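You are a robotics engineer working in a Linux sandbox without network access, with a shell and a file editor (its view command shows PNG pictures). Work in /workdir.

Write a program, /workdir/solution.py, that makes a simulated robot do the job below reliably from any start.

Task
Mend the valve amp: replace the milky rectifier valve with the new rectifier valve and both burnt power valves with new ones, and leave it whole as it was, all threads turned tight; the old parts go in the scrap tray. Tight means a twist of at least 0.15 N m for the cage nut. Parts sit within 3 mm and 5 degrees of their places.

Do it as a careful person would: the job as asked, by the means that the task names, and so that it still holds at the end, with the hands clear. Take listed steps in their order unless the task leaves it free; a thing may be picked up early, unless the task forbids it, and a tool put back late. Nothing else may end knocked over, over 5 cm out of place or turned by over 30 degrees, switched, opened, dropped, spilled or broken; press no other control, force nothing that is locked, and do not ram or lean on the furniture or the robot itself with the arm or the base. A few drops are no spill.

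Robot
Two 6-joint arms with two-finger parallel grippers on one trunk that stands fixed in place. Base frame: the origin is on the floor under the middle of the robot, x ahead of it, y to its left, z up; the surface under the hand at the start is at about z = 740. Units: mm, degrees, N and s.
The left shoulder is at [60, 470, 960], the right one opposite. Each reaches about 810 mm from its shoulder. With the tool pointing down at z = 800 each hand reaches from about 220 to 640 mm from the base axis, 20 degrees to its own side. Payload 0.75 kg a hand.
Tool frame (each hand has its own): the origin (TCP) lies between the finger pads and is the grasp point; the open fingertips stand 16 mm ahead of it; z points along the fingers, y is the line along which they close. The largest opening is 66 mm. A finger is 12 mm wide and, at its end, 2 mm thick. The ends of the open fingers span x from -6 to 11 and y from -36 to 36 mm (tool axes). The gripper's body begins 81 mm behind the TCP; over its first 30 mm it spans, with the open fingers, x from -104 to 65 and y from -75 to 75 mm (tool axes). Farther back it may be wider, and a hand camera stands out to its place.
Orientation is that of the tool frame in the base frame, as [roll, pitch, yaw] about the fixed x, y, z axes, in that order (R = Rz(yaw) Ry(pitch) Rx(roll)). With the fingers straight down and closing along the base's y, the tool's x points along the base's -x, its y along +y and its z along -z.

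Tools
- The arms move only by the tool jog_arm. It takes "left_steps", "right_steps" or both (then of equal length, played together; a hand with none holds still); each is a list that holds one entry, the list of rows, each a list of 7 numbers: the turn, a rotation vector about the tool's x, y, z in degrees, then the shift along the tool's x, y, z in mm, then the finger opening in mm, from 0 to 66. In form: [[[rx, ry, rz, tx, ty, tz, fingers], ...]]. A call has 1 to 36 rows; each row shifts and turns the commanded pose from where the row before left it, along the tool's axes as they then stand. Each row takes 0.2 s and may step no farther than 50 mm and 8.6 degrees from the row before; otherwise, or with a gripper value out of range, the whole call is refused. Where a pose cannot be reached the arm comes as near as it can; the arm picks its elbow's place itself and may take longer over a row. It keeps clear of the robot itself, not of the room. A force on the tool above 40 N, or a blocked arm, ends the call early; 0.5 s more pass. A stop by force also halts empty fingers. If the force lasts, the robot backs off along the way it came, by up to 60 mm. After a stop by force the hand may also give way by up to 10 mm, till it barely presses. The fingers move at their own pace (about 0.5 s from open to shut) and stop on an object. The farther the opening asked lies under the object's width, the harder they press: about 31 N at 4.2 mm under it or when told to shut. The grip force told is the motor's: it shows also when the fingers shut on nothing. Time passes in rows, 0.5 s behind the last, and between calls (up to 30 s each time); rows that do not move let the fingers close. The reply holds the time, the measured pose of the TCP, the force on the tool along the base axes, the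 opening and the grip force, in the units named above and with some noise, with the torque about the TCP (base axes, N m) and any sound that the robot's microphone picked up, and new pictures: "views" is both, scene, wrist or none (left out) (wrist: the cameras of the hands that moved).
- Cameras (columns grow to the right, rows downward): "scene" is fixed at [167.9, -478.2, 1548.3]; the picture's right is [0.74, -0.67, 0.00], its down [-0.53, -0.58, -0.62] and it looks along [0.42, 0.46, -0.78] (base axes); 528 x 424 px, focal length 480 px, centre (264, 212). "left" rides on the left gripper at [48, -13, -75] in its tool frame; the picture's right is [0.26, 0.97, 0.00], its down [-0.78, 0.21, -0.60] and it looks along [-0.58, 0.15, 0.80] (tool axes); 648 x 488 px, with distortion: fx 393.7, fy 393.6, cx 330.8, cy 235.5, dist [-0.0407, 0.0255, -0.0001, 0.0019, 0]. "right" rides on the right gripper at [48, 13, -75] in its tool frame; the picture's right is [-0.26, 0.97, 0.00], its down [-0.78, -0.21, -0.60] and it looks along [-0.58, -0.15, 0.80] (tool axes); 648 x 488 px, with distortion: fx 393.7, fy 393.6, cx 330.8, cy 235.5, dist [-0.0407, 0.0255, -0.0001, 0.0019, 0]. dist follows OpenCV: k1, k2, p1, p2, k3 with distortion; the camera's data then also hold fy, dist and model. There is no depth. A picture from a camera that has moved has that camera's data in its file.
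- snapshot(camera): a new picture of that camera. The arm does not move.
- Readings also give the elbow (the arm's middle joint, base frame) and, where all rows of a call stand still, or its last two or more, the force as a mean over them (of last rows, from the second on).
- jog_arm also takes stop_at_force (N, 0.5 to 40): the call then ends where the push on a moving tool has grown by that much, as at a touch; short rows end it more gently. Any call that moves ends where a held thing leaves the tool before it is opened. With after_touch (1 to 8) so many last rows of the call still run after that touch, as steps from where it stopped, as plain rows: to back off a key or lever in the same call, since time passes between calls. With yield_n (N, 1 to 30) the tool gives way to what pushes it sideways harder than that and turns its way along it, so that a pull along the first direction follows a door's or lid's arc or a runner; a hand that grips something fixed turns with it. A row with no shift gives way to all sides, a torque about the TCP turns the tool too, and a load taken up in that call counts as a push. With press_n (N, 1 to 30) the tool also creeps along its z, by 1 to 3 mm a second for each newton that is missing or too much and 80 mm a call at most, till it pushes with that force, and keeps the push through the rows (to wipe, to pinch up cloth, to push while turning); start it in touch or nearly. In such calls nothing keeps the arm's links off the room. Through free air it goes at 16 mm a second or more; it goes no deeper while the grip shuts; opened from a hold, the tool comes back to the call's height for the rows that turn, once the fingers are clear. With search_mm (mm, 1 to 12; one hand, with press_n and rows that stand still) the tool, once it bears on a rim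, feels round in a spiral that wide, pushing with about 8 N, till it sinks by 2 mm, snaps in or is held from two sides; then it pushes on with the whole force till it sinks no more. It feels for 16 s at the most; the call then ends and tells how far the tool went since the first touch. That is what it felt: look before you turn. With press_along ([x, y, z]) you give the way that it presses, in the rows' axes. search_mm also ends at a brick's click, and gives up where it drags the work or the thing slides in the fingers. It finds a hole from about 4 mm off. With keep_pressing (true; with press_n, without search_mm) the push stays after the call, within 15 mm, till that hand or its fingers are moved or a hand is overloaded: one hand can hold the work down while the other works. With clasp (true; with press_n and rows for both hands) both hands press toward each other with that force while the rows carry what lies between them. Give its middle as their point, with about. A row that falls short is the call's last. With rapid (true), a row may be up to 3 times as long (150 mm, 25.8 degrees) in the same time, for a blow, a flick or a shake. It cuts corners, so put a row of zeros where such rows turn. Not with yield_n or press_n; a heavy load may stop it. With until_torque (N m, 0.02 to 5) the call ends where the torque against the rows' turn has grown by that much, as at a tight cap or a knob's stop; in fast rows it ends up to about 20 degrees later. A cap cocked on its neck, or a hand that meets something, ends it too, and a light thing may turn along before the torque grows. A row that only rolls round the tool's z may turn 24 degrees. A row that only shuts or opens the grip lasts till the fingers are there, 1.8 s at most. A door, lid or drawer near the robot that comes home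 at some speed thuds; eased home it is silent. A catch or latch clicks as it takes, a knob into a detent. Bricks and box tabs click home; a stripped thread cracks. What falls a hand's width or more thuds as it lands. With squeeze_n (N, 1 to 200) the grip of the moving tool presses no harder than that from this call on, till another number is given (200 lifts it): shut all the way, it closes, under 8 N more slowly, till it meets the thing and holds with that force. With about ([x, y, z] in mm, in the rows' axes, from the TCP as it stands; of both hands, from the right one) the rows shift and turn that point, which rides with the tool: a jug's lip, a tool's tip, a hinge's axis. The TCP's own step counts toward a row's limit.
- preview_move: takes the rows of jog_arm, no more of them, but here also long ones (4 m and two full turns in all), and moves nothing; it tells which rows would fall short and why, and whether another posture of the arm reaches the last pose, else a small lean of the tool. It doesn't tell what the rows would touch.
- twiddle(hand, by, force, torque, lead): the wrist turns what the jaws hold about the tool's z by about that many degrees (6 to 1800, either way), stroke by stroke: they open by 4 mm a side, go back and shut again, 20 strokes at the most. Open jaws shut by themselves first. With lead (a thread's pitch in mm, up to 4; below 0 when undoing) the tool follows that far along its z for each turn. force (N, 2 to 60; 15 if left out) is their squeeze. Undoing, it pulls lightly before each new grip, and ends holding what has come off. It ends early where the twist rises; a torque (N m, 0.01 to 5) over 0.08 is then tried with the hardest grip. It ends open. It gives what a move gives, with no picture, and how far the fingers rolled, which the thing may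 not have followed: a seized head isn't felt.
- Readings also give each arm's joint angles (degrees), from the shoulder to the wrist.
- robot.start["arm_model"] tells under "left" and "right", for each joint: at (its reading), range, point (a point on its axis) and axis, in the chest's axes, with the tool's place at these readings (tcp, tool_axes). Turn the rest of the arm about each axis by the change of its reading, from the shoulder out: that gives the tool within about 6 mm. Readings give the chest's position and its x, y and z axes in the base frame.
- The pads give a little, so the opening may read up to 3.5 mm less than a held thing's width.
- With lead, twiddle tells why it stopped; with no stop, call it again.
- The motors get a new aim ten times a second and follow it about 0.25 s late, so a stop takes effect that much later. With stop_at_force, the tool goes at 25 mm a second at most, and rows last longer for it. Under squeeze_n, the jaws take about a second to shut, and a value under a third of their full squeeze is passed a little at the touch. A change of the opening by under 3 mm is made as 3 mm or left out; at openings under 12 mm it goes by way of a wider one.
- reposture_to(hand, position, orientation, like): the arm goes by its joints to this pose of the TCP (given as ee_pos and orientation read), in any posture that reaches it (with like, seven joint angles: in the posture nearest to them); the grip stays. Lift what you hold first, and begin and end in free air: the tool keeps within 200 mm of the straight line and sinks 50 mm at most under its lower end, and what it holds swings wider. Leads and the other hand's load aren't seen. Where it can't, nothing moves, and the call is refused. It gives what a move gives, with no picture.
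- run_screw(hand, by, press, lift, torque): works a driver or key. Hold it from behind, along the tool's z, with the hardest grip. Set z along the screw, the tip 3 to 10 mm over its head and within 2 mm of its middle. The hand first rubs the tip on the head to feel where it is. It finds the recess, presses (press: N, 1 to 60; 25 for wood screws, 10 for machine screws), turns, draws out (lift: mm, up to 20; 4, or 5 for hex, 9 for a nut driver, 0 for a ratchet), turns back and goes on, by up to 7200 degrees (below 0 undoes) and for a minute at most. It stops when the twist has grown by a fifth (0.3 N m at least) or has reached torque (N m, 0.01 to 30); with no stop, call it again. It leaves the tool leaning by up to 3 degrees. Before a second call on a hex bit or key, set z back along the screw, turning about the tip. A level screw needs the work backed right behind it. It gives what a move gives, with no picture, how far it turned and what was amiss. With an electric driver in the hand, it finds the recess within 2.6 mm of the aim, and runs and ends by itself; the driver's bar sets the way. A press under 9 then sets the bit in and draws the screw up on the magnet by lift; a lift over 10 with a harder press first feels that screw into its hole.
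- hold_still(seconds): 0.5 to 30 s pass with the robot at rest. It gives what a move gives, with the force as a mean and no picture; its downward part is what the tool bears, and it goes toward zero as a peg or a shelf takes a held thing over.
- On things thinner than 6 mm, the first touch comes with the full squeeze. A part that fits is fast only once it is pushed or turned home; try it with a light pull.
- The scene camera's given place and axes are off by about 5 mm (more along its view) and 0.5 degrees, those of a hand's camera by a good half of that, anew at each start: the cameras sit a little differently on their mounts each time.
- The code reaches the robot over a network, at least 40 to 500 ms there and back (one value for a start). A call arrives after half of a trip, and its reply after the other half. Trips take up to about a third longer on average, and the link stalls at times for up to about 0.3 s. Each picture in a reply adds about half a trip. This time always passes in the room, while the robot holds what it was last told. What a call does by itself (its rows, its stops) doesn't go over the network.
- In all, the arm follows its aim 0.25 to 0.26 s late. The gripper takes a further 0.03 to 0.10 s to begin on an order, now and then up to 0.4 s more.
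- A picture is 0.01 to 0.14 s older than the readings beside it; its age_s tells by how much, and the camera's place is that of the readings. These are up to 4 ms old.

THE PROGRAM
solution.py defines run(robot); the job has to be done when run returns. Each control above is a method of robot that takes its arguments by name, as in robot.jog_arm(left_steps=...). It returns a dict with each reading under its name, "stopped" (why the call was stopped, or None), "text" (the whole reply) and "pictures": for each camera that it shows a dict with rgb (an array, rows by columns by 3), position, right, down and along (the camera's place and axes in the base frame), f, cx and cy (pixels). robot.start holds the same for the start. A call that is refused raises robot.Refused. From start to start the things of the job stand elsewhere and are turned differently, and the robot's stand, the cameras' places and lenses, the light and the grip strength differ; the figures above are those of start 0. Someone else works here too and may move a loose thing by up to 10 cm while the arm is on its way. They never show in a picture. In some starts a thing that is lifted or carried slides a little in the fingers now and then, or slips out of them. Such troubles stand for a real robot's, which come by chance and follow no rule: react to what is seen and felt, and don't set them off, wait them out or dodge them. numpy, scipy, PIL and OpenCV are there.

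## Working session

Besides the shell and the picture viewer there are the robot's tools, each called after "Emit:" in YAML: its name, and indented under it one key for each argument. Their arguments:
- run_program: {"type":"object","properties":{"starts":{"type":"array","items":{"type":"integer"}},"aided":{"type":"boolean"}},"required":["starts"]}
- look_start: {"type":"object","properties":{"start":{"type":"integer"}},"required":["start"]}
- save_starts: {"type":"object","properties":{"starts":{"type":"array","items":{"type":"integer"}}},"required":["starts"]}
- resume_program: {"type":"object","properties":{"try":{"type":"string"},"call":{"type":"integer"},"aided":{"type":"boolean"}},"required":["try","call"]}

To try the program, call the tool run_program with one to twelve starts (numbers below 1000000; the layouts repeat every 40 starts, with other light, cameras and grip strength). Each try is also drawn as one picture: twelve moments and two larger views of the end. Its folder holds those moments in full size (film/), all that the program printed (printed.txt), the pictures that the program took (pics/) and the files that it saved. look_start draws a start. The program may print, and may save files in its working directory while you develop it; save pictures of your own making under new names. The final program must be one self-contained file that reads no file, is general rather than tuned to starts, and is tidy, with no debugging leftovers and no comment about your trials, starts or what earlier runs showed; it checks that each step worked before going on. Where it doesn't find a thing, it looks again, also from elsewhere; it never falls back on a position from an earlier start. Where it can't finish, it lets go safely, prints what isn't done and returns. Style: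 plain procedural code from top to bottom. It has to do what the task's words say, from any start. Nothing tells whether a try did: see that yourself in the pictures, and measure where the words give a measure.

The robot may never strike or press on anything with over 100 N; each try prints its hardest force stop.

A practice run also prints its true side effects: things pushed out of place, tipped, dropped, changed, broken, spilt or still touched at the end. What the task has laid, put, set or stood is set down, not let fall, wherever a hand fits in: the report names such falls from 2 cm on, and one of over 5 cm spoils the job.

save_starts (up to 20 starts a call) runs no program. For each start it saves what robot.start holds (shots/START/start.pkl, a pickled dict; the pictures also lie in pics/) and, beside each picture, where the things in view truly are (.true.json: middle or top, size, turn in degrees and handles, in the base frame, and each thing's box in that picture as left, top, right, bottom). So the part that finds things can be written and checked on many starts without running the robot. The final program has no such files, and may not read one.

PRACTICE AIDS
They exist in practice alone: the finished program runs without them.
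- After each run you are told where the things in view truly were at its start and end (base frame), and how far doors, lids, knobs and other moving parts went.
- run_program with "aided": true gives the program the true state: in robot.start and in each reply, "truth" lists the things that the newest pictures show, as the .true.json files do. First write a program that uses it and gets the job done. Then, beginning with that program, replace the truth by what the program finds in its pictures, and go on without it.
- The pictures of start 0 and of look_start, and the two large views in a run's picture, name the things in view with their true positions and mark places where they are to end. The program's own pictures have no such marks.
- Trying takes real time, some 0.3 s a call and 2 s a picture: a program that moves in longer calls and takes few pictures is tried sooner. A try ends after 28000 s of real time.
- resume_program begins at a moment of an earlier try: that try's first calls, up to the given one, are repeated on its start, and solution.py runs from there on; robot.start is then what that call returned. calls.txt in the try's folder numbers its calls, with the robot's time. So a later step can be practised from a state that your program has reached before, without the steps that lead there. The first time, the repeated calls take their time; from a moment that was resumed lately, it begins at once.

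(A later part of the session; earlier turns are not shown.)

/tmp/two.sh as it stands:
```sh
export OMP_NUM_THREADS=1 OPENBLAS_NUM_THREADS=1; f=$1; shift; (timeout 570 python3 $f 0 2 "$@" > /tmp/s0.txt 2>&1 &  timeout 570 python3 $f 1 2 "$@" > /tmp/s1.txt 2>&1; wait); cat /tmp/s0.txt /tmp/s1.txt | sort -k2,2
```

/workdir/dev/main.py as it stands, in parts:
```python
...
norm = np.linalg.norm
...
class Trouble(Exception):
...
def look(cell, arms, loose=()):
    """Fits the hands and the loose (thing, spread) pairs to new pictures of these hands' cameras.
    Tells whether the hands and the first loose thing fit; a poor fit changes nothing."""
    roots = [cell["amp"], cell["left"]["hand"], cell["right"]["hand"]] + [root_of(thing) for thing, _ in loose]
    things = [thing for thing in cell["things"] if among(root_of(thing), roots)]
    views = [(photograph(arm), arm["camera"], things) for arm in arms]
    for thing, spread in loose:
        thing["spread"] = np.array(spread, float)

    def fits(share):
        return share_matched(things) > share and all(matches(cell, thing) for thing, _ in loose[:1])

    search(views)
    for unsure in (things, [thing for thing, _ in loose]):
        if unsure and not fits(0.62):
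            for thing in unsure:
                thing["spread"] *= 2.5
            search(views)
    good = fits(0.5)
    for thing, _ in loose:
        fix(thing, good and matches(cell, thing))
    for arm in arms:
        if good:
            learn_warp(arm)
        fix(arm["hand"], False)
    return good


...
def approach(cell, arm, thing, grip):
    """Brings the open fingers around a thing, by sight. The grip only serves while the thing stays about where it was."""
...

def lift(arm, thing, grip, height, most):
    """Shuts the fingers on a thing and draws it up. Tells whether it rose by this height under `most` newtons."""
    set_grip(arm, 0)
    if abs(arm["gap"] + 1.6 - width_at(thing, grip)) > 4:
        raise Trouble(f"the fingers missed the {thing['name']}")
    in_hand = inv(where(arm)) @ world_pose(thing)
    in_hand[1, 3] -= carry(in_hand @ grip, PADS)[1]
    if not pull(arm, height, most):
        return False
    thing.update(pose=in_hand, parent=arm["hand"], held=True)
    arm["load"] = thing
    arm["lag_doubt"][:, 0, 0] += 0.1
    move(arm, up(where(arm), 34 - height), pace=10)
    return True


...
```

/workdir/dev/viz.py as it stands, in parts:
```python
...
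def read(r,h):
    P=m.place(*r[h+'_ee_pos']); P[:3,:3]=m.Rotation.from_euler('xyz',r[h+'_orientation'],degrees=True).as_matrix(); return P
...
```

```bash
cd /workdir; cat src/c_vision.py
```

```text
# ---------------------------------------------------------------- fitting shapes to pictures

ON_TABLE = (5, 5, 0, 0, 0, 3)                 # doubts about a pose, along and about its axes
FALLEN = (4, 4, 4, 5, 5, 5)
IN_HAND = (1.5, 0.6, 1.5, 0.7, 2.5, 0.7)
IN_PLACE = (0.5, 0.5, 0.5, 0.2, 0.2, 0.1)


def body(pose, parts=(), parent=None, spread=(0,) * 6, **more):
    """Something whose pose can be fitted; with a parent, the pose is relative to that body. `spread` is
    the doubt about it along and about its own axes or, if it is held, those of the hand."""
    return dict(pose=pose.copy(), parts=parts, parent=parent, spread=np.array(spread, float), held=False,
                step=np.zeros(6), doubt=np.zeros((6, 6)), match=0.0, seen=0, **more)


def own_pose(thing):
    step = shifted(np.eye(4), thing["step"])
    return step @ thing["pose"] if thing["held"] else thing["pose"] @ step


def world_pose(thing):
    pose = own_pose(thing)
    return pose if thing["parent"] is None else world_pose(thing["parent"]) @ pose


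def camera_pose(picture):
    u, _, v = np.linalg.svd(np.column_stack([picture["right"], picture["down"], picture["along"]]))
    pose = place(*picture["position"])
    pose[:3, :3] = u @ v
    return pose


def project(picture, points):
    """Pixels of points given in the camera's axes."""
    depth = np.maximum(points[..., 2], 1.0)
    x, y = np.clip(points[..., 0] / depth, -3, 3), np.clip(points[..., 1] / depth, -3, 3)
    k1, k2, p1, p2, _ = picture.get("dist", np.zeros(5))
    r2 = x * x + y * y
    k = 1 + k1 * r2 + k2 * r2 * r2
    u = x * k + 2 * p1 * x * y + p2 * (r2 + 2 * x * x)
    v = y * k + p1 * (r2 + 2 * y * y) + 2 * p2 * x * y
    return np.stack([picture["f"] * u + picture["cx"] - 0.5,
                     picture.get("fy", picture["f"]) * v + picture["cy"] - 0.5], -1)


def shades(picture):
    """Per pixel: lightness, redness and yellowness, then the plain colours."""
    if "shades" not in picture:
        colour = cv2.GaussianBlur(picture["rgb"].astype(np.float32), (0, 0), 0.7)
        r, g, b = np.moveaxis(colour, 2, 0)
        total = r + g + b + 40
        picture["shades"] = np.dstack([np.log(total), (r - 2 * g + b) / total, (g - b) / total]), colour
    return picture["shades"]


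def hidden(shape, eye, points, margin):
    """Which of the points a convex part, grown by the margin, hides from the eye."""
    planes = shape["planes"]
    start = planes[:, :3] @ eye + planes[:, 3] - margin
    slope = (points - eye) @ planes[:, :3].T
    cross = -start / np.where(np.abs(slope) < 1e-9, 1e-9, slope)
    enter = np.where(slope < -1e-9, cross, 0).max(1)
    leave = np.where(slope < -1e-9, 1, cross).min(1)
    return enter < np.minimum(leave, 1)


def outline(shape, look, parts, eye, spacing):
    """Points on a part's outline as seen from the eye, `spacing` radians apart, each with the way inward and
    its look. In front of another part of the same look, it has no outline."""
    facing = [planes[:, :3] @ eye + planes[:, 3] > 0 for planes in (shape["one"], shape["two"])]
    a, b = shape["points"][shape["ends"][facing[0] != facing[1]].T]
    pieces = np.ceil(norm(b - a, axis=1) / 0.5).astype(int)
    edge = np.repeat(np.arange(len(a)), pieces)
    share = (np.arange(len(edge)) - np.repeat(np.cumsum(pieces) - pieces, pieces) + 0.5) / pieces[edge]
    points = a[edge] + share[:, None] * (b - a)[edge]
    inward = np.cross(points - eye, (b - a)[edge])
    angle = norm(inward, axis=1) / pieces[edge] / norm(points - eye, axis=1) ** 2
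    inward *= (np.sign(inward @ (shape["points"].mean(0) - eye)) / (norm(inward, axis=1) + 1e-9))[:, None]
    pick = np.diff(np.floor(np.cumsum(angle) / spacing + 0.5), prepend=0) > 0
    points, inward = points[pick], inward[pick]
    for other in parts:
        if look == other["looks"][0] != ANY and other is not shape:
            pick = ~hidden(other, eye, 2 * (points - 0.5 * inward) - eye, 0)
            points, inward = points[pick], inward[pick]
    return points, inward, np.tile(np.float32(look), (len(points), 1))


def shows(shape, eye):
    """Whether a part is well away from the eye and, if it is flat, isn't seen edge-on."""
    offset = eye - shape["points"].mean(0)
    return norm(offset) > shape["nearest"] and (np.abs(offset[np.ptp(shape["points"], axis=0) < 0.3]) > 0.08 * norm(offset)).all()


def usable(picture, pixels, border=0):
    """Which of these pixels lie in the picture, off its border and off what was masked in it."""
    height, width = picture["rgb"].shape[:2]
    u, v = np.moveaxis(np.rint(pixels).astype(int), -1, 0)
    inside = (u >= border) & (u < width - border) & (v >= border) & (v < height - border)
    return inside & (picture["mask"][v * inside, u * inside] == 0) if "mask" in picture else inside


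def mask(picture, camera, things):
    """Masks the known things in a picture, all but their plain parts."""
    picture["mask"] = np.zeros(picture["rgb"].shape[:2], np.uint8)
    for thing in things:
        for shape in thing["parts"]:
            ahead = carry(inv(world_pose(camera)) @ world_pose(thing), shape["points"])
            if shape["opaque"] and not shape["plain"] and ahead[:, 2].min() > 15:
                cv2.fillConvexPoly(picture["mask"], cv2.convexHull(np.int32(project(picture, ahead))), 1)
    picture["mask"] = cv2.dilate(picture["mask"], np.ones((9, 9)))


def outlines(picture, camera, things, spacing=5.0):
    """For each thing, the points of its outline that the picture should show."""
    poses = [inv(world_pose(camera)) @ world_pose(thing) for thing in things]
    eyes = [inv(pose)[:3, 3] for pose in poses]
    found = []
    for thing, pose, eye in zip(things, poses, eyes):
        looks = [shape["looks"][int(lean(world_pose(thing)) > 45)] for shape in thing["parts"]]
        rims = [outline(shape, look, thing["parts"], eye, spacing / picture["f"])
                for shape, look in zip(thing["parts"], looks) if look and shows(shape, eye)]
        if not rims:
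            continue
        points, inward, looks = (np.concatenate(column) for column in zip(*rims))
        ahead = carry(pose, points)
        pixels = project(picture, ahead)
        keep = np.flatnonzero((ahead[:, 2] > 15) & usable(picture, pixels, 5))
        for other, other_pose, other_eye in zip(things, poses, eyes):
            there = carry(inv(other_pose), ahead)
            for shape in other["parts"]:
                if shape["opaque"] and len(keep):
                    keep = keep[~hidden(shape, other_eye, there[keep], -0.3 if other is thing else 0.5)]
        if len(keep):
            normals = project(picture, carry(pose, points[keep] + 0.1 * inward[keep])) - pixels[keep]
            found.append(dict(picture=picture, camera=camera, thing=thing, points=points[keep], looks=looks[keep],
                              normals=normals / (norm(normals, axis=1)[:, None] + 1e-12)))
    return found


def rim_pixels(rim):
    return project(rim["picture"], carry(inv(world_pose(rim["camera"])) @ world_pose(rim["thing"]), rim["points"]))


def contrast(looks, slopes):
    """How strongly a change of shades, going inward, fits a look: about 1 for a faint edge."""
    signed = np.einsum("...k,...k", looks, slopes)
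    return np.where(looks.any(-1), signed, norm(slopes * (1, 2, 2), axis=-1)) / 0.05


def find_edges(rim, reach):
    """Looks across the outline for the edge that fits best; notes where it lies and how clear it is."""
    pixels, normals = rim_pixels(rim), rim["normals"]
    steps = np.arange(-reach - 3, reach + 4)
    line = pixels[:, None] + steps[:, None] * normals[:, None]
    along = normals[:, None, ::-1] * (1, -1)
    slopes = []
    for image in shades(rim["picture"]):
        profile = sum(cv2.remap(image, (line + k * along).astype(np.float32), None, cv2.INTER_LINEAR,
                                borderMode=cv2.BORDER_REPLICATE) for k in (-1.2, 0, 1.2)) / 3
        slopes.append((profile[:, 2:] - profile[:, :-2]) / 2)
    steps = steps[1:-1]
    strength = contrast(rim["looks"][:, None], slopes[0])
    peak = (strength >= np.roll(strength, 1, 1)) & (strength >= np.roll(strength, -1, 1)) & (np.abs(steps) <= reach)
    merit = np.sqrt(np.clip(strength, 0, 6)) * peak * np.exp(-(steps / reach) ** 2)
    rows, best = np.arange(len(pixels)), merit.argmax(1).clip(2, len(steps) - 3)
    clear = (strength * peak)[rows, best]
    sharp = norm(slopes[1], axis=2)
    best += np.stack([sharp[rows, best + k] for k in (-1, 0, 1)]).argmax(0) - 1
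    before, here, after = (sharp[rows, best + k] for k in (-1, 0, 1))
    offset = steps[best] + np.clip((before - after) / np.minimum(2 * (before - 2 * here + after), -1e-6), -0.6, 0.6)
    rim["edges"] = pixels + offset[:, None] * normals
    rim["clear"] = np.clip(clear * 2 - 1, 0, 1)


def misfit(rim):
    return ((rim_pixels(rim) - rim["edges"]) * rim["normals"]).sum(1)


def moving_parts(views):
    """The (body, axis) pairs that a fit may change."""
    bodies = {}
    for _, camera, things in views:
        for thing in (camera, *things):
            while thing is not None:
                bodies[id(thing)], thing = thing, thing["parent"]
    return [(thing, axis) for thing in bodies.values() for axis in np.flatnonzero(thing["spread"])]


def slopes_of(measure, free):
    """A measure, and its change per unit of doubt in each free axis."""
    value, columns = measure(), []
    for thing, axis in free:
        thing["step"][axis] += 0.01
        columns.append((measure() - value) * thing["spread"][axis] / 0.01)
        thing["step"][axis] -= 0.01
    return value, np.stack(columns, -1)


def refine(views, reaches=(10, 6, 4, 3, 2), spacing=5.0):
    """Moves the bodies of the (picture, camera, things) views till their outlines lie on edges.
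    Each thing is told which share of its outline matches; the number of matching points is returned."""
    free = moving_parts(views)
    rims = []
    for reach in reaches:
        rims = [rim for view in views for rim in outlines(*view, spacing)]
        if not rims:
            break
        for rim in rims:
            find_edges(rim, reach)
        clear = np.concatenate([rim["clear"] for rim in rims])
        if free:
            error, slopes = slopes_of(lambda: np.concatenate([misfit(rim) for rim in rims]), free)
            known = np.array([thing["step"][axis] / thing["spread"][axis] for thing, axis in free])
            change = np.zeros(len(free))
            for scale in reach * np.array([0.6, 0.4, 0.3, 0.25, 0.25]):
                weights = clear / (1 + ((error + slopes @ change) / scale) ** 2) ** 2 / (1 + scale) ** 2
                doubt = inv(slopes.T * weights @ slopes + np.eye(len(free)))
                change = -doubt @ (slopes.T @ (weights * error) + known)
            for (thing, axis), amount, row in zip(free, change, doubt):
                thing["step"][axis] += amount * thing["spread"][axis]
                own, axes = [other is thing for other, _ in free], thing["spread"] > 0
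                thing["doubt"][axis, axes] = row[own] * thing["spread"][axis] * thing["spread"][axes]
    total = 0.0
    for thing in {id(thing): thing for view in views for thing in view[2]}.values():
        hits = [rim["clear"] * (np.abs(misfit(rim)) < 1.2) for rim in rims if rim["thing"] is thing]
        hits = np.concatenate(hits) if hits else np.zeros(0)
        thing["seen"], thing["match"] = len(hits), hits.sum() / max(len(hits), 1)
        total += hits.sum()
    return total


def share_matched(things, caution=6):
    """The share of their outlines that matches; a short outline counts for less."""
    return sum(thing["match"] * thing["seen"] for thing in things) / (sum(thing["seen"] for thing in things) + caution)


def gradients(picture, blur):
    key = "gradients", blur
    if key not in picture:
        image = cv2.GaussianBlur(shades(picture)[0], (0, 0), blur)
        picture[key] = np.stack(np.gradient(image, axis=(1, 0)), 2) * blur
    return picture[key]


def agreement(rim, blur, pixels):
    """For each set of pixels for an outline, how well it lies on fitting edges of the blurred picture."""
    picture, normals, looks = rim["picture"], np.float32(rim["normals"]), rim["looks"]
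    inside = usable(picture, pixels)
    u, v = np.moveaxis(np.rint(pixels).astype(int), -1, 0) * inside
    change = gradients(picture, blur)[v, u]
    across = change[..., 0, :] * normals[..., :1] + change[..., 1, :] * normals[..., 1:]
    along = change[..., 0, :] * normals[..., 1:] - change[..., 1, :] * normals[..., :1]
    strength = contrast(looks, across) - 0.5 * np.abs(contrast(looks, along))
    return (inside * np.tanh(np.maximum(strength, 0) / 2)).sum(-1)


def search(views, tries=5):
    """Like refine, but from farther off: scatters guesses over the bodies' doubt and refines the best."""
    free = moving_parts(views)
    rims = [rim for view in views for rim in outlines(*view, 11.0)]
    if not rims:
        return refine(views)
    motions = [slopes_of(lambda: rim_pixels(rim), free) for rim in rims]
    dice = np.random.default_rng(0)
    start = np.array([thing["step"][axis] / thing["spread"][axis] for thing, axis in free])
    guesses = dice.normal(size=(5000, len(free))) - start
    for blur, kept, jitter in ((6, 150, 0.3), (6, 100, 0.15), (3, 60, 0.08), (3, 40, 0)):
        merit = -0.5 * ((guesses + start) ** 2).sum(1)
        for rim, (pixels, slopes) in zip(rims, motions):
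            merit += np.concatenate([agreement(rim, blur, pixels + np.einsum("ijk,gk->gij", slopes, some))
                                     for some in np.array_split(guesses, 10)])
        guesses = guesses[np.argsort(-merit)[:kept]]
        if jitter:
            nearby = guesses + jitter * dice.normal(size=(15, *guesses.shape))
            guesses = np.concatenate([guesses, nearby.reshape(-1, len(free))])
    slopes = np.concatenate([slopes.reshape(-1, len(free)) for _, slopes in motions])
    chosen = [np.zeros(len(free))]
    for guess in guesses:
        if len(chosen) <= tries and all(np.abs(slopes @ (guess - other)).mean() > 3 for other in chosen):
            chosen.append(guess)
    results = []
    for guess in chosen:
        for (thing, axis), amount in zip(free, guess + start):
            thing["step"][axis] = amount * thing["spread"][axis]
        merit = refine(views, (10, 5, 3), 8.0)
        steps = np.array([thing["step"][axis] / thing["spread"][axis] for thing, axis in free])
        results.append((merit - 0.5 * steps @ steps, steps))
    for (thing, axis), amount in zip(free, max(results, key=lambda result: result[0])[1]):
        thing["step"][axis] = amount * thing["spread"][axis]
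    return refine(views, (4, 3, 2))


def floor_map(things):
    """The height of the table and of all that stands on it, for squares of 2 mm around the robot."""
    floor = np.full((1000, 1000), TABLE, np.float32)
    solids = [carry(world_pose(thing), shape["points"]) for thing in things for shape in thing["parts"] if shape["solid"]]
    for points in sorted(solids, key=lambda points: points[:, 2].max()):
        cv2.fillConvexPoly(floor, cv2.convexHull(np.int32(points[:, :2] / 2 + 500)), points[:, 2].max())
    return floor


def resting(floor, thing, stance, spots):
    """Where a thing in this stance rests at these spots: on the level that bears the half of it."""
    ends = np.concatenate([shape["points"][shape["ends"]] for shape in thing["parts"] if shape["solid"]])
    points = carry(stance, np.concatenate([ends[:, 0] + share * (ends[:, 1] - ends[:, 0]) for share in (0, 0.33, 0.67)]))
    under = np.unique(np.rint(points[:, :2] / 8), axis=0) * 8
    x, y = np.int32((spots[:, None, :2] + under) / 2 + 500).clip(0, 999).T
    return np.column_stack([spots[:, :2], np.sort(floor[y, x], axis=0)[len(under) // 2] - points[:, 2].min()])


def edge_maps(picture, look, width):
    """For each of 16 directions: how clearly an edge of this look, however faint, crosses a window around each pixel."""
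    key = "edges", tuple(look), width
    if key not in picture:
        right, down = np.moveaxis(gradients(picture, 1.0), 2, 0)
        maps = picture[key] = np.zeros((16, *right.shape[:2]), np.int8)
        for way, angle in enumerate(np.arange(16, dtype=np.float32) * np.pi / 8):
            across = contrast(look, right * np.cos(angle) + down * np.sin(angle))
            along = contrast(look, right * np.sin(angle) - down * np.cos(angle))
            clear = np.tanh(np.maximum(across - 1.5 * np.abs(along) - 0.1, 0) / 0.5) * (picture.get("mask", 0) == 0)
            maps[way] = cv2.blur(cv2.dilate(np.uint8(100 * clear), np.ones((width, width))), (3, 3))
        maps -= np.int8(0.7 * maps.mean(0) + 10)
    return picture[key]


def likeness(picture, camera, things, shifts, width):
    """How well the outline of these things lies on the picture's edges, for each of these shifts."""
    to_camera, merits = inv(world_pose(camera)), np.zeros(len(shifts))
    for rim in outlines(dict(f=picture["f"], cx=1250, cy=1250, rgb=np.empty((2500, 2500, 0))), camera, things, width):
        points = carry(world_pose(rim["thing"]), rim["points"]) + shifts[:, None]
        pixels = project(picture, np.float32(carry(to_camera, points)))
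        inside = usable(picture, pixels)
        u, v = np.moveaxis(np.rint(pixels).astype(int), -1, 0) * inside
        ways = np.rint(np.arctan2(*rim["normals"].T[::-1]) * 8 / np.pi).astype(int) % 16
        for look in np.unique(rim["looks"], axis=0):
            own = (rim["looks"] == look).all(1)
            merits += (edge_maps(picture, look, width)[ways[own], v[:, own], u[:, own]] * inside[:, own]).sum(1, float)
    return merits


def doubt_about(thing):
    """The doubt about a loose thing: less if it stands upright on the table."""
    return ON_TABLE if abs(thing["pose"][2, 3] - TABLE) + lean(thing["pose"]) < 0.1 else FALLEN


def hunt(views, thing, stances, centre, reach, pitch, floor=None, guesses=()):
    """Tries a thing in these stances at all places within reach of a centre, at its height or else on a floor.
    The likeliest poses and the guessed ones are fitted in full, and the best of those is kept."""
    side = np.arange(-reach, reach + 1, pitch)
    offsets = np.stack([*np.meshgrid(side, side), np.zeros((len(side), len(side)))], -1).reshape(-1, 3)
    spots, tiles = centre + offsets, np.rint(offsets / max(reach + 1, 60)) @ (1, 10, 0)
    places = np.array([spots if floor is None else resting(floor, thing, stance, spots) for stance in stances])
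    bodies = views[0][2] + [camera for _, camera, _ in views]
    group = [other for other in bodies if thing is other or thing is other["parent"]]
    merits = np.zeros(places.shape[:2])
    for tile in np.unique(tiles):
        for row, stance, near in zip(merits, stances, places[:, tiles == tile]):
            thing["pose"], thing["step"] = place(*near.mean(0)) @ stance, np.zeros(6)
            for picture, camera, _ in views:
                row[tiles == tile] += likeness(picture, camera, group, near - near.mean(0), pitch // 2 * 2 + 3)
    poses, results = list(guesses), []
    for _ in range(6):
        k, n = np.unravel_index(merits.argmax(), merits.shape)
        alike = [norm(rotvec(inv(stances[k]) @ stance)) < 25 for stance in stances]
        merits[np.ix_(alike, norm(spots - spots[n], axis=1) < 4 * pitch)] = -np.inf
        poses.append(place(*places[k, n]) @ stances[k])
    for pose in poses:
        thing["pose"] = pose
        thing["spread"] = np.array(doubt_about(thing), float)
        for other in bodies:
            other["step"] = np.zeros(6)
        search(views, 3)
        results.append((share_matched(group, 25), [dict(other) for other in bodies]))
    for other, state in zip(bodies, max(results, key=lambda result: result[0])[1]):
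        other.update(state)
    refine(views, (3, 2))
```

```bash
cd /workdir; ls runs | tail -12; ls runs/063* | head -30; cat dev/hook.py
```

```text
062_start147
062_start151
062_start152
062_start71
063_start14
063_start22
063_start27
063_start3
063_start32
063_start36
063_start38
063_start9
runs/063_start14:
calls.txt
ck_s0.pkl
ck_s1.pkl
ck_s10.pkl
ck_s11.pkl
ck_s12.pkl
ck_s2.pkl
ck_s3.pkl
ck_s4.pkl
ck_s5.pkl
ck_s6.pkl
ck_s7.pkl
ck_s8.pkl
ck_s9.pkl
ck_t145.pkl
ck_t288.pkl
ck_t331.pkl
ck_t392.pkl
film
film.png
fit_009_0.jpg
fit_018_0.jpg
fit_022_0.jpg
fit_024_0.jpg
fit_025_0.jpg
fit_028_0.jpg
fit_030_0.jpg
fit_031_0.jpg
fit_033_0.jpg
"""dev harness: logs calls, saves overlays of all fits, checkpoints"""
import sys, pickle, time, os, glob, cv2, numpy as np
import main as m, viz
np.set_printoptions(precision=1,suppress=True,linewidth=220)
S=dict(calls=0,looks=0,robot=None,t=0,views=None,obs=[],base=0)
_tr=open('trace.txt','a')
def tr(*a): print(f"[{S['calls']} {S['t']:.0f}s]",*a,file=_tr,flush=True)
def say(*a): print(f"[{S['calls']}]",*a); tr(*a)
class Robot:
    def __init__(s,r): s._r=r; s.start=r.start; s.Refused=r.Refused; S['robot']=s
    def __reduce__(s): return (get_robot,())
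    def __getattr__(s,n):
        f=getattr(s._r,n)
        def call(**k):
            r=f(**k); S['calls']+=1; S['t']=r.get('t',S['t']); S['reply']=r
            if r.get('truth'): S['truth']=r['truth']
            if n!='snapshot':
                h=k.get('hand') or ('left' if 'left_steps' in k else 'right')
                rows=k.get(h+'_steps',[[]])[0]
                extra={a:b for a,b in r.items() if not a.startswith(('left_','right_','chest','left joints','right joints')) and a not in('stopped','text','t','pictures','truth')}
                tr(S.get('why') if n=='jog_arm' else n,h[0],len(rows),{a:b for a,b in k.items() if 'steps' not in a and a not in ('views','hand')} or '',np.array(r[h+'_ee_pos']),'F',np.array(r.get(h+'_mean force',r[h+'_wrist_force'])),'Tz',r[h+'_wrist_torque'][2],'gap',r[h+'_finger_gap'],r['stopped'] or '',extra or '')
            return r
        return call
def get_robot(): return S['robot']
_refine=m.refine
def refine(views,*a,**k):
    S['views']=views; return _refine(views,*a,**k)
m.refine=refine
def name_of(cell,t):
    for k,v in cell.items():
        if v is t and k!='lost': return k
        if isinstance(v,list) and k!='things':
            for i,w in enumerate(v):
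                if w is t: return f'{k}{i}'
    return '?'
def save_views(tag):
    key=(S['calls'],tuple(np.round(m.world_pose(t)[:3,3],2).tobytes() for t in S['views'][0][2]))
    if key==S.get('saved'): return
    S['saved']=key
    for i,v in enumerate(S['views']):
        cv2.imwrite(f"fit_{S['calls']:03d}_{i}.jpg",viz.draw(v,text=f"{S['calls']} {tag}"),[1,92])
_fix=m.fix
def fix(*a,**k):
    if sys._getframe(1).f_code.co_name=='find_amp': save_views('find_amp')
    if S.get('pending'): save_views(S['pending']); S['pending']=None
    return _fix(*a,**k)
m.fix=fix
_look=m.look
def look(cell,arms,loose=(),*a,**k):
    t=time.time(); before=[m.where(x) for x in arms]; lb=[x['pose'] for x,_ in loose]
    caller=sys._getframe(1).f_code.co_name
    S['pending']=caller; S['raw']=''
    ok=_look(cell,arms,loose,*a,**k)
    tr('LOOK',caller,'ok' if ok else 'FAILED',f"amp {cell['amp']['match']:.2f}/{cell['amp']['seen']}",*[f"{x['name'][0]}{m.gap_between(b,m.where(x))}" for x,b in zip(arms,before)],
       *[f"{name_of(cell,x)} {x['match']:.2f}/{x['seen']} d{m.gap_between(b,x['pose'])}" for (x,_),b in zip(loose,lb)],f'{time.time()-t:.1f}s')
    S['pending']=None
    if caller=='tighten_nut': truth('cage nut')
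    if not ok: print(f"[{S['calls']}] look failed in",caller)
    S['obs'].append(dict(call=S['calls'],caller=caller,ok=ok,amp=cell['amp']['pose'],seen=cell['amp']['seen']*cell['amp']['match'],
        arms={x['name']:dict(joints=x['joints'],pose=m.where(x),gap=x['gap'],mount=x['camera']['pose'],doubt=x['hand']['doubt'].copy()) for x in arms},
        hands={n:(m.where(cell[n]),cell[n]['gap']) for n in('left','right')},
        things={name_of(cell,x):m.world_pose(x) for x in S['views'][0][2]}))
    pickle.dump(S['obs'],open('obs.pkl','wb'))
    return ok
m.look=look
def checkpoint(cell,name):
    for a in 'left','right': cell[a].pop('picture',None)
    pickle.dump(({k:v for k,v in cell.items() if k!='stop'},S['calls']),open(f'ck_{name}.pkl','wb')); tr('checkpoint',name)
def restore(run,name):
    old,S['calls']=pickle.load(open(f'/workdir/runs/{run}/ck_{name}.pkl','rb'))
    L,R=old['left'],old['right']
    cell=dict(left=L,right=R,lost=None,things=[L['hand'],R['hand'],m.body(np.eye(4),m.stand_shape())])
    amp=old['amp']; amp['parts']=m.amp_shape(); m.list_things(cell,amp)
    for a in L,R: a['hand']['parts']=m.hand_shape(a['gap'])
    pairs=[(old[k],cell[k]) for k in('tray','holder','cage','nut')]+list(zip(old['new'],cell['new']))+[p for p in zip(old['old'],cell['old']) if 'seat' in p[0]]
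    conv=lambda t: next((n for o,n in pairs if o is t),t)
    for o,n in pairs: n.update(pose=o['pose'],parent=conv(o['parent']),held=o['held'],well_held=o.get('well_held',True))
    for a in L,R: a['load']=conv(a['load'])
    cell['lost']=conv(old.get('lost'))
    return cell
def go_on(robot,cell,first,last=99,recover=False):
    if recover:
        try: m.recover(cell)
        except m.Trouble as e: say('Trouble in first recover',e)
    for text,*step in m.STEPS[first:last]:
        if not m.attempt(robot,cell,*step): say('Not done',text); return False
    return True
def rel(cell,pose): return m.gap_between(cell['amp']['pose'],pose)
def snap(robot,cam): return robot.snapshot(camera=cam)
def truth(*words):
    for t in S.get('truth',[]):
        if any(w in t['name'] for w in words): tr('  truth',t['name'],t.get('centre',t.get('top')),t.get('yaw'),t.get('tilt'))

_play=m.play
S['plays']=[]
def play(arm,steps,*a,**k):
    S['why']=stack()
    res=_play(arm,steps,*a,**k)
    S['plays'].append(dict(call=S['calls'],name=arm['name'],aim=m.backward(arm,arm['aim']),steps=steps[-3:],joints=arm['joints'],force=arm['force'],lag=arm['lag'].copy(),warp=arm['warp'].copy(),caller=S['why']))
    pickle.dump(S['plays'],open('plays.pkl','wb'))
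    return res
def stack():
    f=sys._getframe(2); n=[]
    while f and f.f_code.co_filename.endswith('main.py'): n.append(f.f_code.co_name); f=f.f_back
    return '<'.join([x for x in n if x!='follow'][:2])
m.play=play

_cal=m.calibrate_camera
def calibrate_camera(arm):
    ok=_cal(arm); tr('CAL',arm['name'],ok,m.gap_between(arm['told_mount'],arm['camera']['pose']),[round(v[2][0]['match'],2) for v in S['views']]); return ok
m.calibrate_camera=calibrate_camera
_home=m.check_home
def check_home(cell,arms,thing,home,spread):
    _home(cell,arms,thing,home,spread); tr('HOME',name_of(cell,thing),m.gap_between(home,thing['pose']))
m.check_home=check_home
def told(t):
    P=m.world_pose(t); return f"{m.carry(P,m.middle_of(t))} {m.heading(P):.0f}/{m.lean(P):.0f}"
_hunt=m.hunt
def hunt(views,thing,*a,**k):
    t=time.time(); _hunt(views,thing,*a,**k)
    tr('HUNT',thing.get('name'),told(thing),f"{thing['match']:.2f}/{thing['seen']} {len(views)} views {time.time()-t:.0f}s")
    if 'name' in thing:
        for i,v in enumerate(views): cv2.imwrite(f"hunt_{S['calls']:03d}_{i}.jpg",viz.draw(v,text=f"{S['calls']} hunt"),[1,92])
m.hunt=hunt
_settle=m.settle
def settle(cell,thing):
    b=told(thing); _settle(cell,thing); tr('SETTLE',name_of(cell,thing),b,'->',told(thing),'seated'*(thing['parent'] is not None))
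    if thing['name'][:5] not in('scrap','valve'): truth({'nut':'cage nut','cage':'valve cage','new valve':'new','old valve':'burnt' if thing.get('kind') is m.POWER else 'milky'}[thing['name']])
m.settle=settle
_ap=m.approach
def approach(cell,arm,t,g):
    tr('APPROACH',arm['name'],name_of(cell,t),f"grip {m.heading(g):.0f}/{180-m.lean(g):.0f}",told(t)); return _ap(cell,arm,t,g)
m.approach=approach

_twirl=m.twirl
def twirl(arm,nut,*a):
    r=_twirl(arm,nut,*a); tr('TWIRL',a,r,f"z {nut['pose'][2,3]-57:.1f}"); return r
m.twirl=twirl

_attempt=m.attempt
def attempt(robot,cell,step,*a):
    ok=_attempt(robot,cell,step,*a)
    for k,s in enumerate(m.STEPS):
        if s[1] is step and tuple(s[2:])==a and ok: checkpoint(cell,f's{k}')
    return ok
m.attempt=attempt
_recover=m.recover
def recover(cell):
    S['trouble']=S.get('trouble',0)+1
    checkpoint(cell,f"t{S['calls']}")
    r=S['robot'].snapshot(camera='scene'); tr('RECOVER'); truth('valve','cage','tray')
    return _recover(cell)
m.recover=recover
m.print=say

# ---- injected drops: S['drop']=mm of carrying after which the fingers let the load fall
_play2=m.play
def play2(arm,steps,*a,**k):
    if S.get('drop') is not None and arm['load'] is not None:
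        p=m.forward(arm,m.backward(arm,arm['aim']))[:3,3]
        for i,(j,g) in enumerate(steps):
            q=m.forward(arm,j)[:3,3]; S['drop']-=np.linalg.norm(q-p); p=q
            if S['drop']<0:
                S['drop']=None; o=arm['gap']+7; n=len(steps)-1
                tr('INJECT DROP',arm['load']['name'],q)
                steps=steps[:i]+[(steps[i][0],o),(steps[min(i+1,n)][0],o)]+[(steps[min(i+1,n)][0],o)]*2+[(steps[min(i+1,n)][0],0)]*4
                break
    return _play2(arm,steps,*a,**k)
def stack():
    f=sys._getframe(3); n=[]
    while f and f.f_code.co_filename.endswith('main.py'): n.append(f.f_code.co_name); f=f.f_back
    return '<'.join([x for x in n if x!='follow'][:2])
m.play=play2
```

```bash
cd /workdir; for d in runs/063_*; do echo == $d; grep -A14 BELIEF $d/trace.txt | grep -E "BELIEF|LOOK|Trouble" | cut -c1-230; done
```

```text
== runs/063_start14
[129 413s] BELIEF tray [-13.   59.8] -13
[132 424s] LOOK sight ok amp 0.72/259 l[ 2.4 -1.6 -0.6  0.3  0.3 -0.5] old0 0.88/81 d[-0.   0.1  0.1 -0.  -0.   0. ] 1.3s
[134 427s] LOOK sight ok amp 0.71/206 l[ 0.6  0.5  0.3  0.1  0.  -0. ] old0 0.89/95 d[ 0.  -0.1  0.  -0.  -0.  -0. ] 1.4s
[285 788s] BELIEF holder [-17.3 -44.5] -2
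[288 800s] LOOK sight ok amp 0.88/294 r[ 0.4 -0.9  1.  -0.1 -0.3  0.1] holder 0.58/95 d[20.7 45.7  0.   0.   0.   2.5] new2 0.74/96 d[-0.2 -0.5  0.3 -0.3 -0.4 -0. ] 6.9s
[288 800s] Trouble: the new valve has moved.
[328 884s] BELIEF cage [-64.9 -48.9] -8
[331 898s] LOOK sight FAILED amp 0.90/93 r[-0.6 -0.   0.6 -0.1 -0.1  0.1] cage 0.48/130 d[0. 0. 0. 0. 0. 0.] 3.1s
[331 898s] Trouble: the cage isn't where it was.
[339 914s] LOOK survey_view ok amp 0.90/112 r[ 0.1 -0.3  0.1  0.1  0.   0. ] 1.4s
[389 1033s] BELIEF nut [-22.2  19.3] 13
[392 1044s] LOOK sight ok amp 0.92/105 r[ 0.1  0.1 -0.1  0.   0.  -0.1] nut 0.94/65 d[ 18.  -23.2   0.    0.    0.   -0.5] 2.4s
[392 1044s] Trouble: the nut has moved.
== runs/063_start22
[157 471s] BELIEF tray [-67.6  36.1] 6
[160 482s] LOOK sight ok amp 0.73/223 l[-0.2 -0.3 -0.3 -0.   0.1  0.1] old1 0.87/69 d[-0.1  0.  -0.1  0.  -0.   0. ] 1.2s
[162 485s] LOOK sight ok amp 0.69/212 l[-0.3 -0.1  0.9  0.   0.   0.1] old1 0.78/86 d[ 0.  -0.1 -0.   0.1  0.   0. ] 1.4s
[252 707s] BELIEF holder [-68.7 -15.2] 12
[255 718s] LOOK sight FAILED amp 0.91/311 r[-0.2 -0.1 -0.3 -0.1 -0.2  0. ] holder 0.23/88 d[ 0.  0.  0.  0.  0. -0.] new1 0.75/99 d[0. 0. 0. 0. 0. 0.] 4.7s
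[255 718s] Trouble: the new valve isn't where it was.
[263 737s] LOOK survey_view ok amp 0.94/98 r[-0.4 -0.5  0.5  0.2 -0.   0.1] 1.2s
[331 896s] BELIEF cage [-67.  -42.8] -3
[334 908s] LOOK sight FAILED amp 0.95/80 r[-0.6 -0.3  0.7  0.  -0.  -0.1] cage 0.37/145 d[ 0.  0.  0.  0.  0. -0.] 3.9s
[334 908s] Trouble: the cage isn't where it was.
[342 925s] LOOK survey_view ok amp 0.94/94 r[-0.2 -0.4  0.1  0.2 -0.  -0. ] 1.4s
[383 1019s] BELIEF nut [-6.9 73.6] 8
[386 1030s] LOOK sight FAILED amp 0.97/130 r[-0.1 -0.8  0.4 -0.1 -0.   0.1] nut 0.00/95 d[ 0. -0.  0.  0.  0.  0.] 2.4s
[386 1030s] Trouble: the nut isn't where it was.
[394 1046s] LOOK survey_view ok amp 0.93/195 r[-0.5 -0.5  0.6  0.2  0.1 -0.1] 1.1s
== runs/063_start27
[181 503s] BELIEF tray [-25.1  14. ] -10
[184 513s] LOOK sight ok amp 0.75/141 l[ 0.4 -0.1  0.1  0.1 -0.1 -0.1] old2 0.79/70 d[ 0.  -0.1  0.1  0.   0.  -0. ] 1.5s
[186 516s] LOOK sight ok amp 0.74/133 l[-0.2 -0.   0.  -0.1  0.   0.1] old2 0.69/90 d[-0. -0.  0.  0.  0. -0.] 1.8s
[278 709s] BELIEF holder [  1.7 -23.4] 7
[281 721s] LOOK sight ok amp 0.90/202 r[ 1.2  0.6  1.2 -0.1  0.1 -0.1] holder 0.63/113 d[17.3 20.7  0.   0.   0.  -6.6] new2 0.67/97 d[-0.  -0.  -0.1  0.  -0.  -0. ] 2.4s
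[281 721s] Trouble: the new valve has moved.
[324 801s] BELIEF cage [ 28.5 -80. ] -11
[327 813s] LOOK sight ok amp 0.90/189 r[ 0.7 -0.3 -0.1 -0.3  0.2  0.1] cage 0.64/98 d[-33.8  62.6   0.    0.    0.   10.7] 5.8s
[327 813s] Trouble: the cage has moved.
[374 894s] BELIEF nut [-33.4 -43.8] -4
[377 904s] LOOK sight ok amp 0.95/128 r[ 0.8  0.6 -0.3  0.1  0.1 -0.3] nut 0.90/90 d[33.6 43.3  0.   0.   0.  -6.3] 2.9s
[377 904s] Trouble: the nut has moved.
== runs/063_start3
[159 450s] BELIEF tray [-64.6 -26.9] 11
[161 459s] LOOK sight ok amp 0.68/214 l[ 0.5 -0.3 -0.  -0.3 -0.  -0. ] old1 0.84/64 d[ 0.  -0.1  0.1  0.   0.   0. ] 1.2s
[163 461s] LOOK sight ok amp 0.64/199 l[ 0.8  0.2 -0.  -0.1 -0.1 -0.1] old1 0.73/85 d[ 0.  -0.1  0.1  0.   0.   0. ] 1.0s
[237 640s] BELIEF holder [ 41.9 -10.1] 12
[241 656s] LOOK sight ok amp 0.83/308 r[ 0.4 -2.1  2.6 -0.1 -0.1 -0.3] holder 0.18/17 d[-31.8   7.8   0.    0.    0.    3. ] new0 0.70/105 d[-0.4  0.  -0.2 -0.2  0.   0. ] 2.3s
[241 656s] Trouble: the new valve has moved.
[361 887s] BELIEF cage [ 24.2 -13.9] -13
[364 899s] LOOK sight ok amp 0.91/154 r[-0.8  0.8 -1.  -0.4 -0.2  0. ] cage 0.81/104 d[-24.8   4.5   0.    0.    0.   13.1] 4.2s
[364 899s] Trouble: the cage has moved.
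[411 978s] BELIEF nut [29.1 -7.6] -3
[414 989s] LOOK sight ok amp 0.98/279 r[-0.7  0.5 -0.9 -0.6  0.2 -0.1] nut 0.95/97 d[-28.5  -8.4   0.    0.    0.    2.6] 2.1s
[414 989s] Trouble: the nut has moved.
== runs/063_start32
[158 445s] BELIEF tray [-0.1 83.7] 9
[160 452s] LOOK sight ok amp 0.71/222 l[ 0.2  0.4 -0.4  0.  -0.1 -0. ] old1 0.81/68 d[-0.1 -0.1  0.   0.  -0.  -0. ] 1.1s
[162 455s] LOOK sight ok amp 0.67/216 l[-0.3 -0.1  0.8 -0.   0.   0.2] old1 0.74/87 d[-0. -0. -0.  0.  0.  0.] 1.1s
[258 667s] BELIEF holder [ -0.5 -28. ] -1
[261 677s] LOOK sight ok amp 0.93/258 r[ 0.  -1.2 -0.2  0.1 -0.3 -0.2] holder 0.67/88 d[ 7.9 27.8  0.   0.   0.   1.4] new1 0.76/106 d[ 0.  -0.2  0.   0.  -0.  -0. ] 4.8s
[261 677s] Trouble: the new valve has moved.
[332 815s] BELIEF cage [-74.1  -1.2] 6
[335 827s] LOOK sight ok amp 0.90/21 r[ 3.   0.3  0.3  0.  -1.3  0.5] cage 0.58/131 d[70.3 -3.9  0.   0.   0.  -6.9] 1.9s
[335 827s] Trouble: the cage has moved.
[377 898s] BELIEF nut [-24.9   2.9] -8
[380 908s] LOOK sight ok amp 0.96/141 r[-0.1 -0.  -0.3 -0.1  0.1  0.1] nut 0.97/96 d[24.9  0.9  0.   0.   0.  -0.1] 1.4s
[380 908s] Trouble: the nut has moved.
== runs/063_start36
[177 487s] BELIEF tray [-27.2  84.4] -3
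[180 497s] LOOK sight ok amp 0.83/147 l[ 0.2  0.4 -0.3  0.1 -0.  -0. ] old2 0.85/67 d[ 0.   0.   0.1  0.   0.  -0. ] 1.0s
[182 500s] LOOK sight ok amp 0.78/131 l[-0.4 -0.  -0.8  0.1  0.1 -0. ] old2 0.79/84 d[-0.1  0.  -0.   0.  -0.   0. ] 0.9s
[225 609s] BELIEF holder [-30.6 -54.3] 15
[229 625s] LOOK sight FAILED amp 0.81/288 r[ 0.7 -0.2  0.6 -0.   0.1  0. ] holder 0.21/60 d[ 0. -0.  0.  0.  0.  0.] new0 0.78/110 d[0. 0. 0. 0. 0. 0.] 5.0s
[229 625s] Trouble: the new valve isn't where it was.
[341 864s] BELIEF cage [-40.1  36.8] 3
[344 875s] LOOK sight FAILED amp 0.87/23 r[ 1.   0.3  0.1 -0.1  0.3 -0. ] cage 0.43/113 d[ 0. -0.  0.  0.  0. -0.] 5.0s
[344 875s] Trouble: the cage isn't where it was.
[352 891s] LOOK survey_view ok amp 0.92/100 r[-0.3 -0.4 -0.  -0.   0.   0. ] 1.4s
[390 972s] BELIEF nut [-51.1  62.7] 8
[393 982s] LOOK sight FAILED amp 0.94/59 r[ 0.6 -0.3 -0.9 -0.1  0.1  0. ] nut 0.00/98 d[0. 0. 0. 0. 0. 0.] 2.2s
[393 982s] Trouble: the nut isn't where it was.
[401 996s] LOOK survey_view ok amp 0.94/153 r[-0.2 -0.3  0.2  0.  -0.1  0. ] 1.2s
== runs/063_start38
[129 377s] BELIEF tray [-36.8  -7.5] -9
[132 388s] LOOK sight ok amp 0.79/237 l[ 2.6 -1.2 -0.6  0.3  0.  -0.4] old0 0.96/76 d[-0.   0.   0.3  0.   0.   0. ] 1.6s
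[134 390s] LOOK sight ok amp 0.70/173 l[-0.4  0.5 -0.1 -0.1 -0.1 -0.1] old0 0.94/96 d[-0.1  0.   0.1  0.  -0.   0. ] 1.4s
[200 533s] BELIEF holder [ 65.6 -38.2] -11
[204 547s] LOOK sight FAILED amp 0.58/12 r[ 0.2 -0.1  0.7 -0.1 -0.   0.1] holder 0.02/41 d[ 0.  0.  0.  0.  0. -0.] new0 0.13/133 d[0. 0. 0. 0. 0. 0.] 4.4s
[204 547s] Trouble: the new valve isn't where it was.
[314 776s] BELIEF cage [21.5 34.2] 8
[317 787s] LOOK sight ok amp 0.96/56 r[ 0.  -1.4  0.4 -0.4  0.1  0.2] cage 0.54/114 d[-21.3  -6.5   0.    0.    0.   -8.4] 3.3s
[317 787s] Trouble: the cage has moved.
[373 882s] BELIEF nut [-7.2 64.3] 10
[376 892s] LOOK sight FAILED amp 0.96/106 r[-0.1 -1.2  1.4 -0.3  0.   0.1] nut 0.00/102 d[0. 0. 0. 0. 0. 0.] 6.2s
[376 892s] Trouble: the nut isn't where it was.
[384 906s] LOOK survey_view ok amp 0.94/186 r[-0.8 -1.1  1.3  0.3  0.  -0.1] 1.6s
== runs/063_start9
[156 441s] BELIEF tray [-31.6  29.1] -10
[159 451s] LOOK sight ok amp 0.76/215 l[-0.3 -0.4 -0.9 -0.1 -0.1 -0.1] old1 0.76/66 d[-0.  -0.1  0.   0.  -0.  -0. ] 1.2s
[161 454s] LOOK sight ok amp 0.65/205 l[-0.4 -0.4 -0.6  0.   0.1 -0. ] old1 0.82/84 d[ 0.1 -0.1 -0.   0.   0.  -0. ] 1.1s
[237 618s] BELIEF holder [-65.2   8. ] -7
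[240 628s] LOOK sight ok amp 0.93/372 r[ 0.9 -0.7  0.6  0.  -0.1 -0.2] holder 0.75/80 d[5.  3.1 0.  0.  0.  8.7] new1 0.72/101 d[-0.1 -0.1  0.   0.  -0.1  0. ] 2.8s
[242 632s] LOOK sight ok amp 0.94/371 r[ 0.6  0.2  0.2 -0.1 -0.  -0. ] holder 0.63/89 d[-0.1  0.   0.   0.   0.   0. ] new1 0.73/137 d[ 0.  -0.   0.1 -0.  -0.  -0. ] 1.6s
[387 1136s] BELIEF cage [32.5 67.8] 0
[390 1146s] LOOK sight FAILED amp 0.96/72 r[ 0.7  0.7 -0.1 -0.1 -0.2 -0.1] cage 0.17/118 d[ 0.  0.  0.  0.  0. -0.] 2.0s
[390 1146s] Trouble: the cage isn't where it was.
[398 1161s] LOOK survey_view ok amp 0.94/153 r[ 0.3  0.4  0.6 -0.  -0.1 -0.2] 0.9s
[439 1246s] BELIEF nut [-17.5  62.3] 13
[442 1255s] LOOK sight FAILED amp 0.99/89 r[ 1.   0.2 -0.1 -0.1 -0.1  0. ] nut 0.00/100 d[0. 0. 0. 0. 0. 0.] 2.2s
[442 1255s] Trouble: the nut isn't where it was.
[450 1270s] LOOK survey_view ok amp 0.93/170 r[ 0.4  0.1  1.  -0.   0.  -0.1] 1.1s
```

```bash
cd /workdir; cp -r src bak/src_ctx14a; python3 - <<'E'
import re
p='src/f_job.py'; s=open(p).read()
old=open('bak/src_ctx13/f_job.py').read()
def fn(t): 
    i=t.index('def approach('); j=t.index('def lift(')
    return t[i:j]
s=s.replace(fn(s),fn(old)); open(p,'w').write(s)
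p='src/e_look.py'; s=open(p).read()
s=s.replace('''    Tells whether the hands and the first loose thing fit; a poor fit changes nothing."""''','''    Tells whether the hands fit, and the first loose thing too, about where it was; a poor fit changes nothing."""''')
s=s.replace('''    good = fits(0.5)
''','''    good = fits(0.5) and all(thing["held"] or norm(thing["step"][:3]) < 10 + 2.5 * spread[0] for thing, spread in loose[:1])
''')
open(p,'w').write(s)
E
diff -r bak/src_ctx13 src; ./build.sh; awk 'length>130' dev/main.py; python3 -m pyflakes dev/main.py 2>&1 | head; sh /tmp/two.sh dev/dry.py | awk '{print $NF}' | sort | uniq -c
```

```text
diff -r bak/src_ctx13/e_look.py src/e_look.py
67c67
<     Tells whether the hands and the first loose thing fit; a poor fit changes nothing."""
---
>     Tells whether the hands fit, and the first loose thing too, about where it was; a poor fit changes nothing."""
83c83
<     good = fits(0.5)
---
>     good = fits(0.5) and all(thing["held"] or norm(thing["step"][:3]) < 10 + 2.5 * spread[0] for thing, spread in loose[:1])
diff -r bak/src_ctx13/f_job.py src/f_job.py
419c419
<         if firm and nut["pose"][2, 3] < NUT_HOME[2, 3] + 1.8:
---
>         if firm and nut["pose"][2, 3] < NUT_HOME[2, 3] + THREAD / 2:
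python3.13: No module named pyflakes
      7 10s
     33 9s
```

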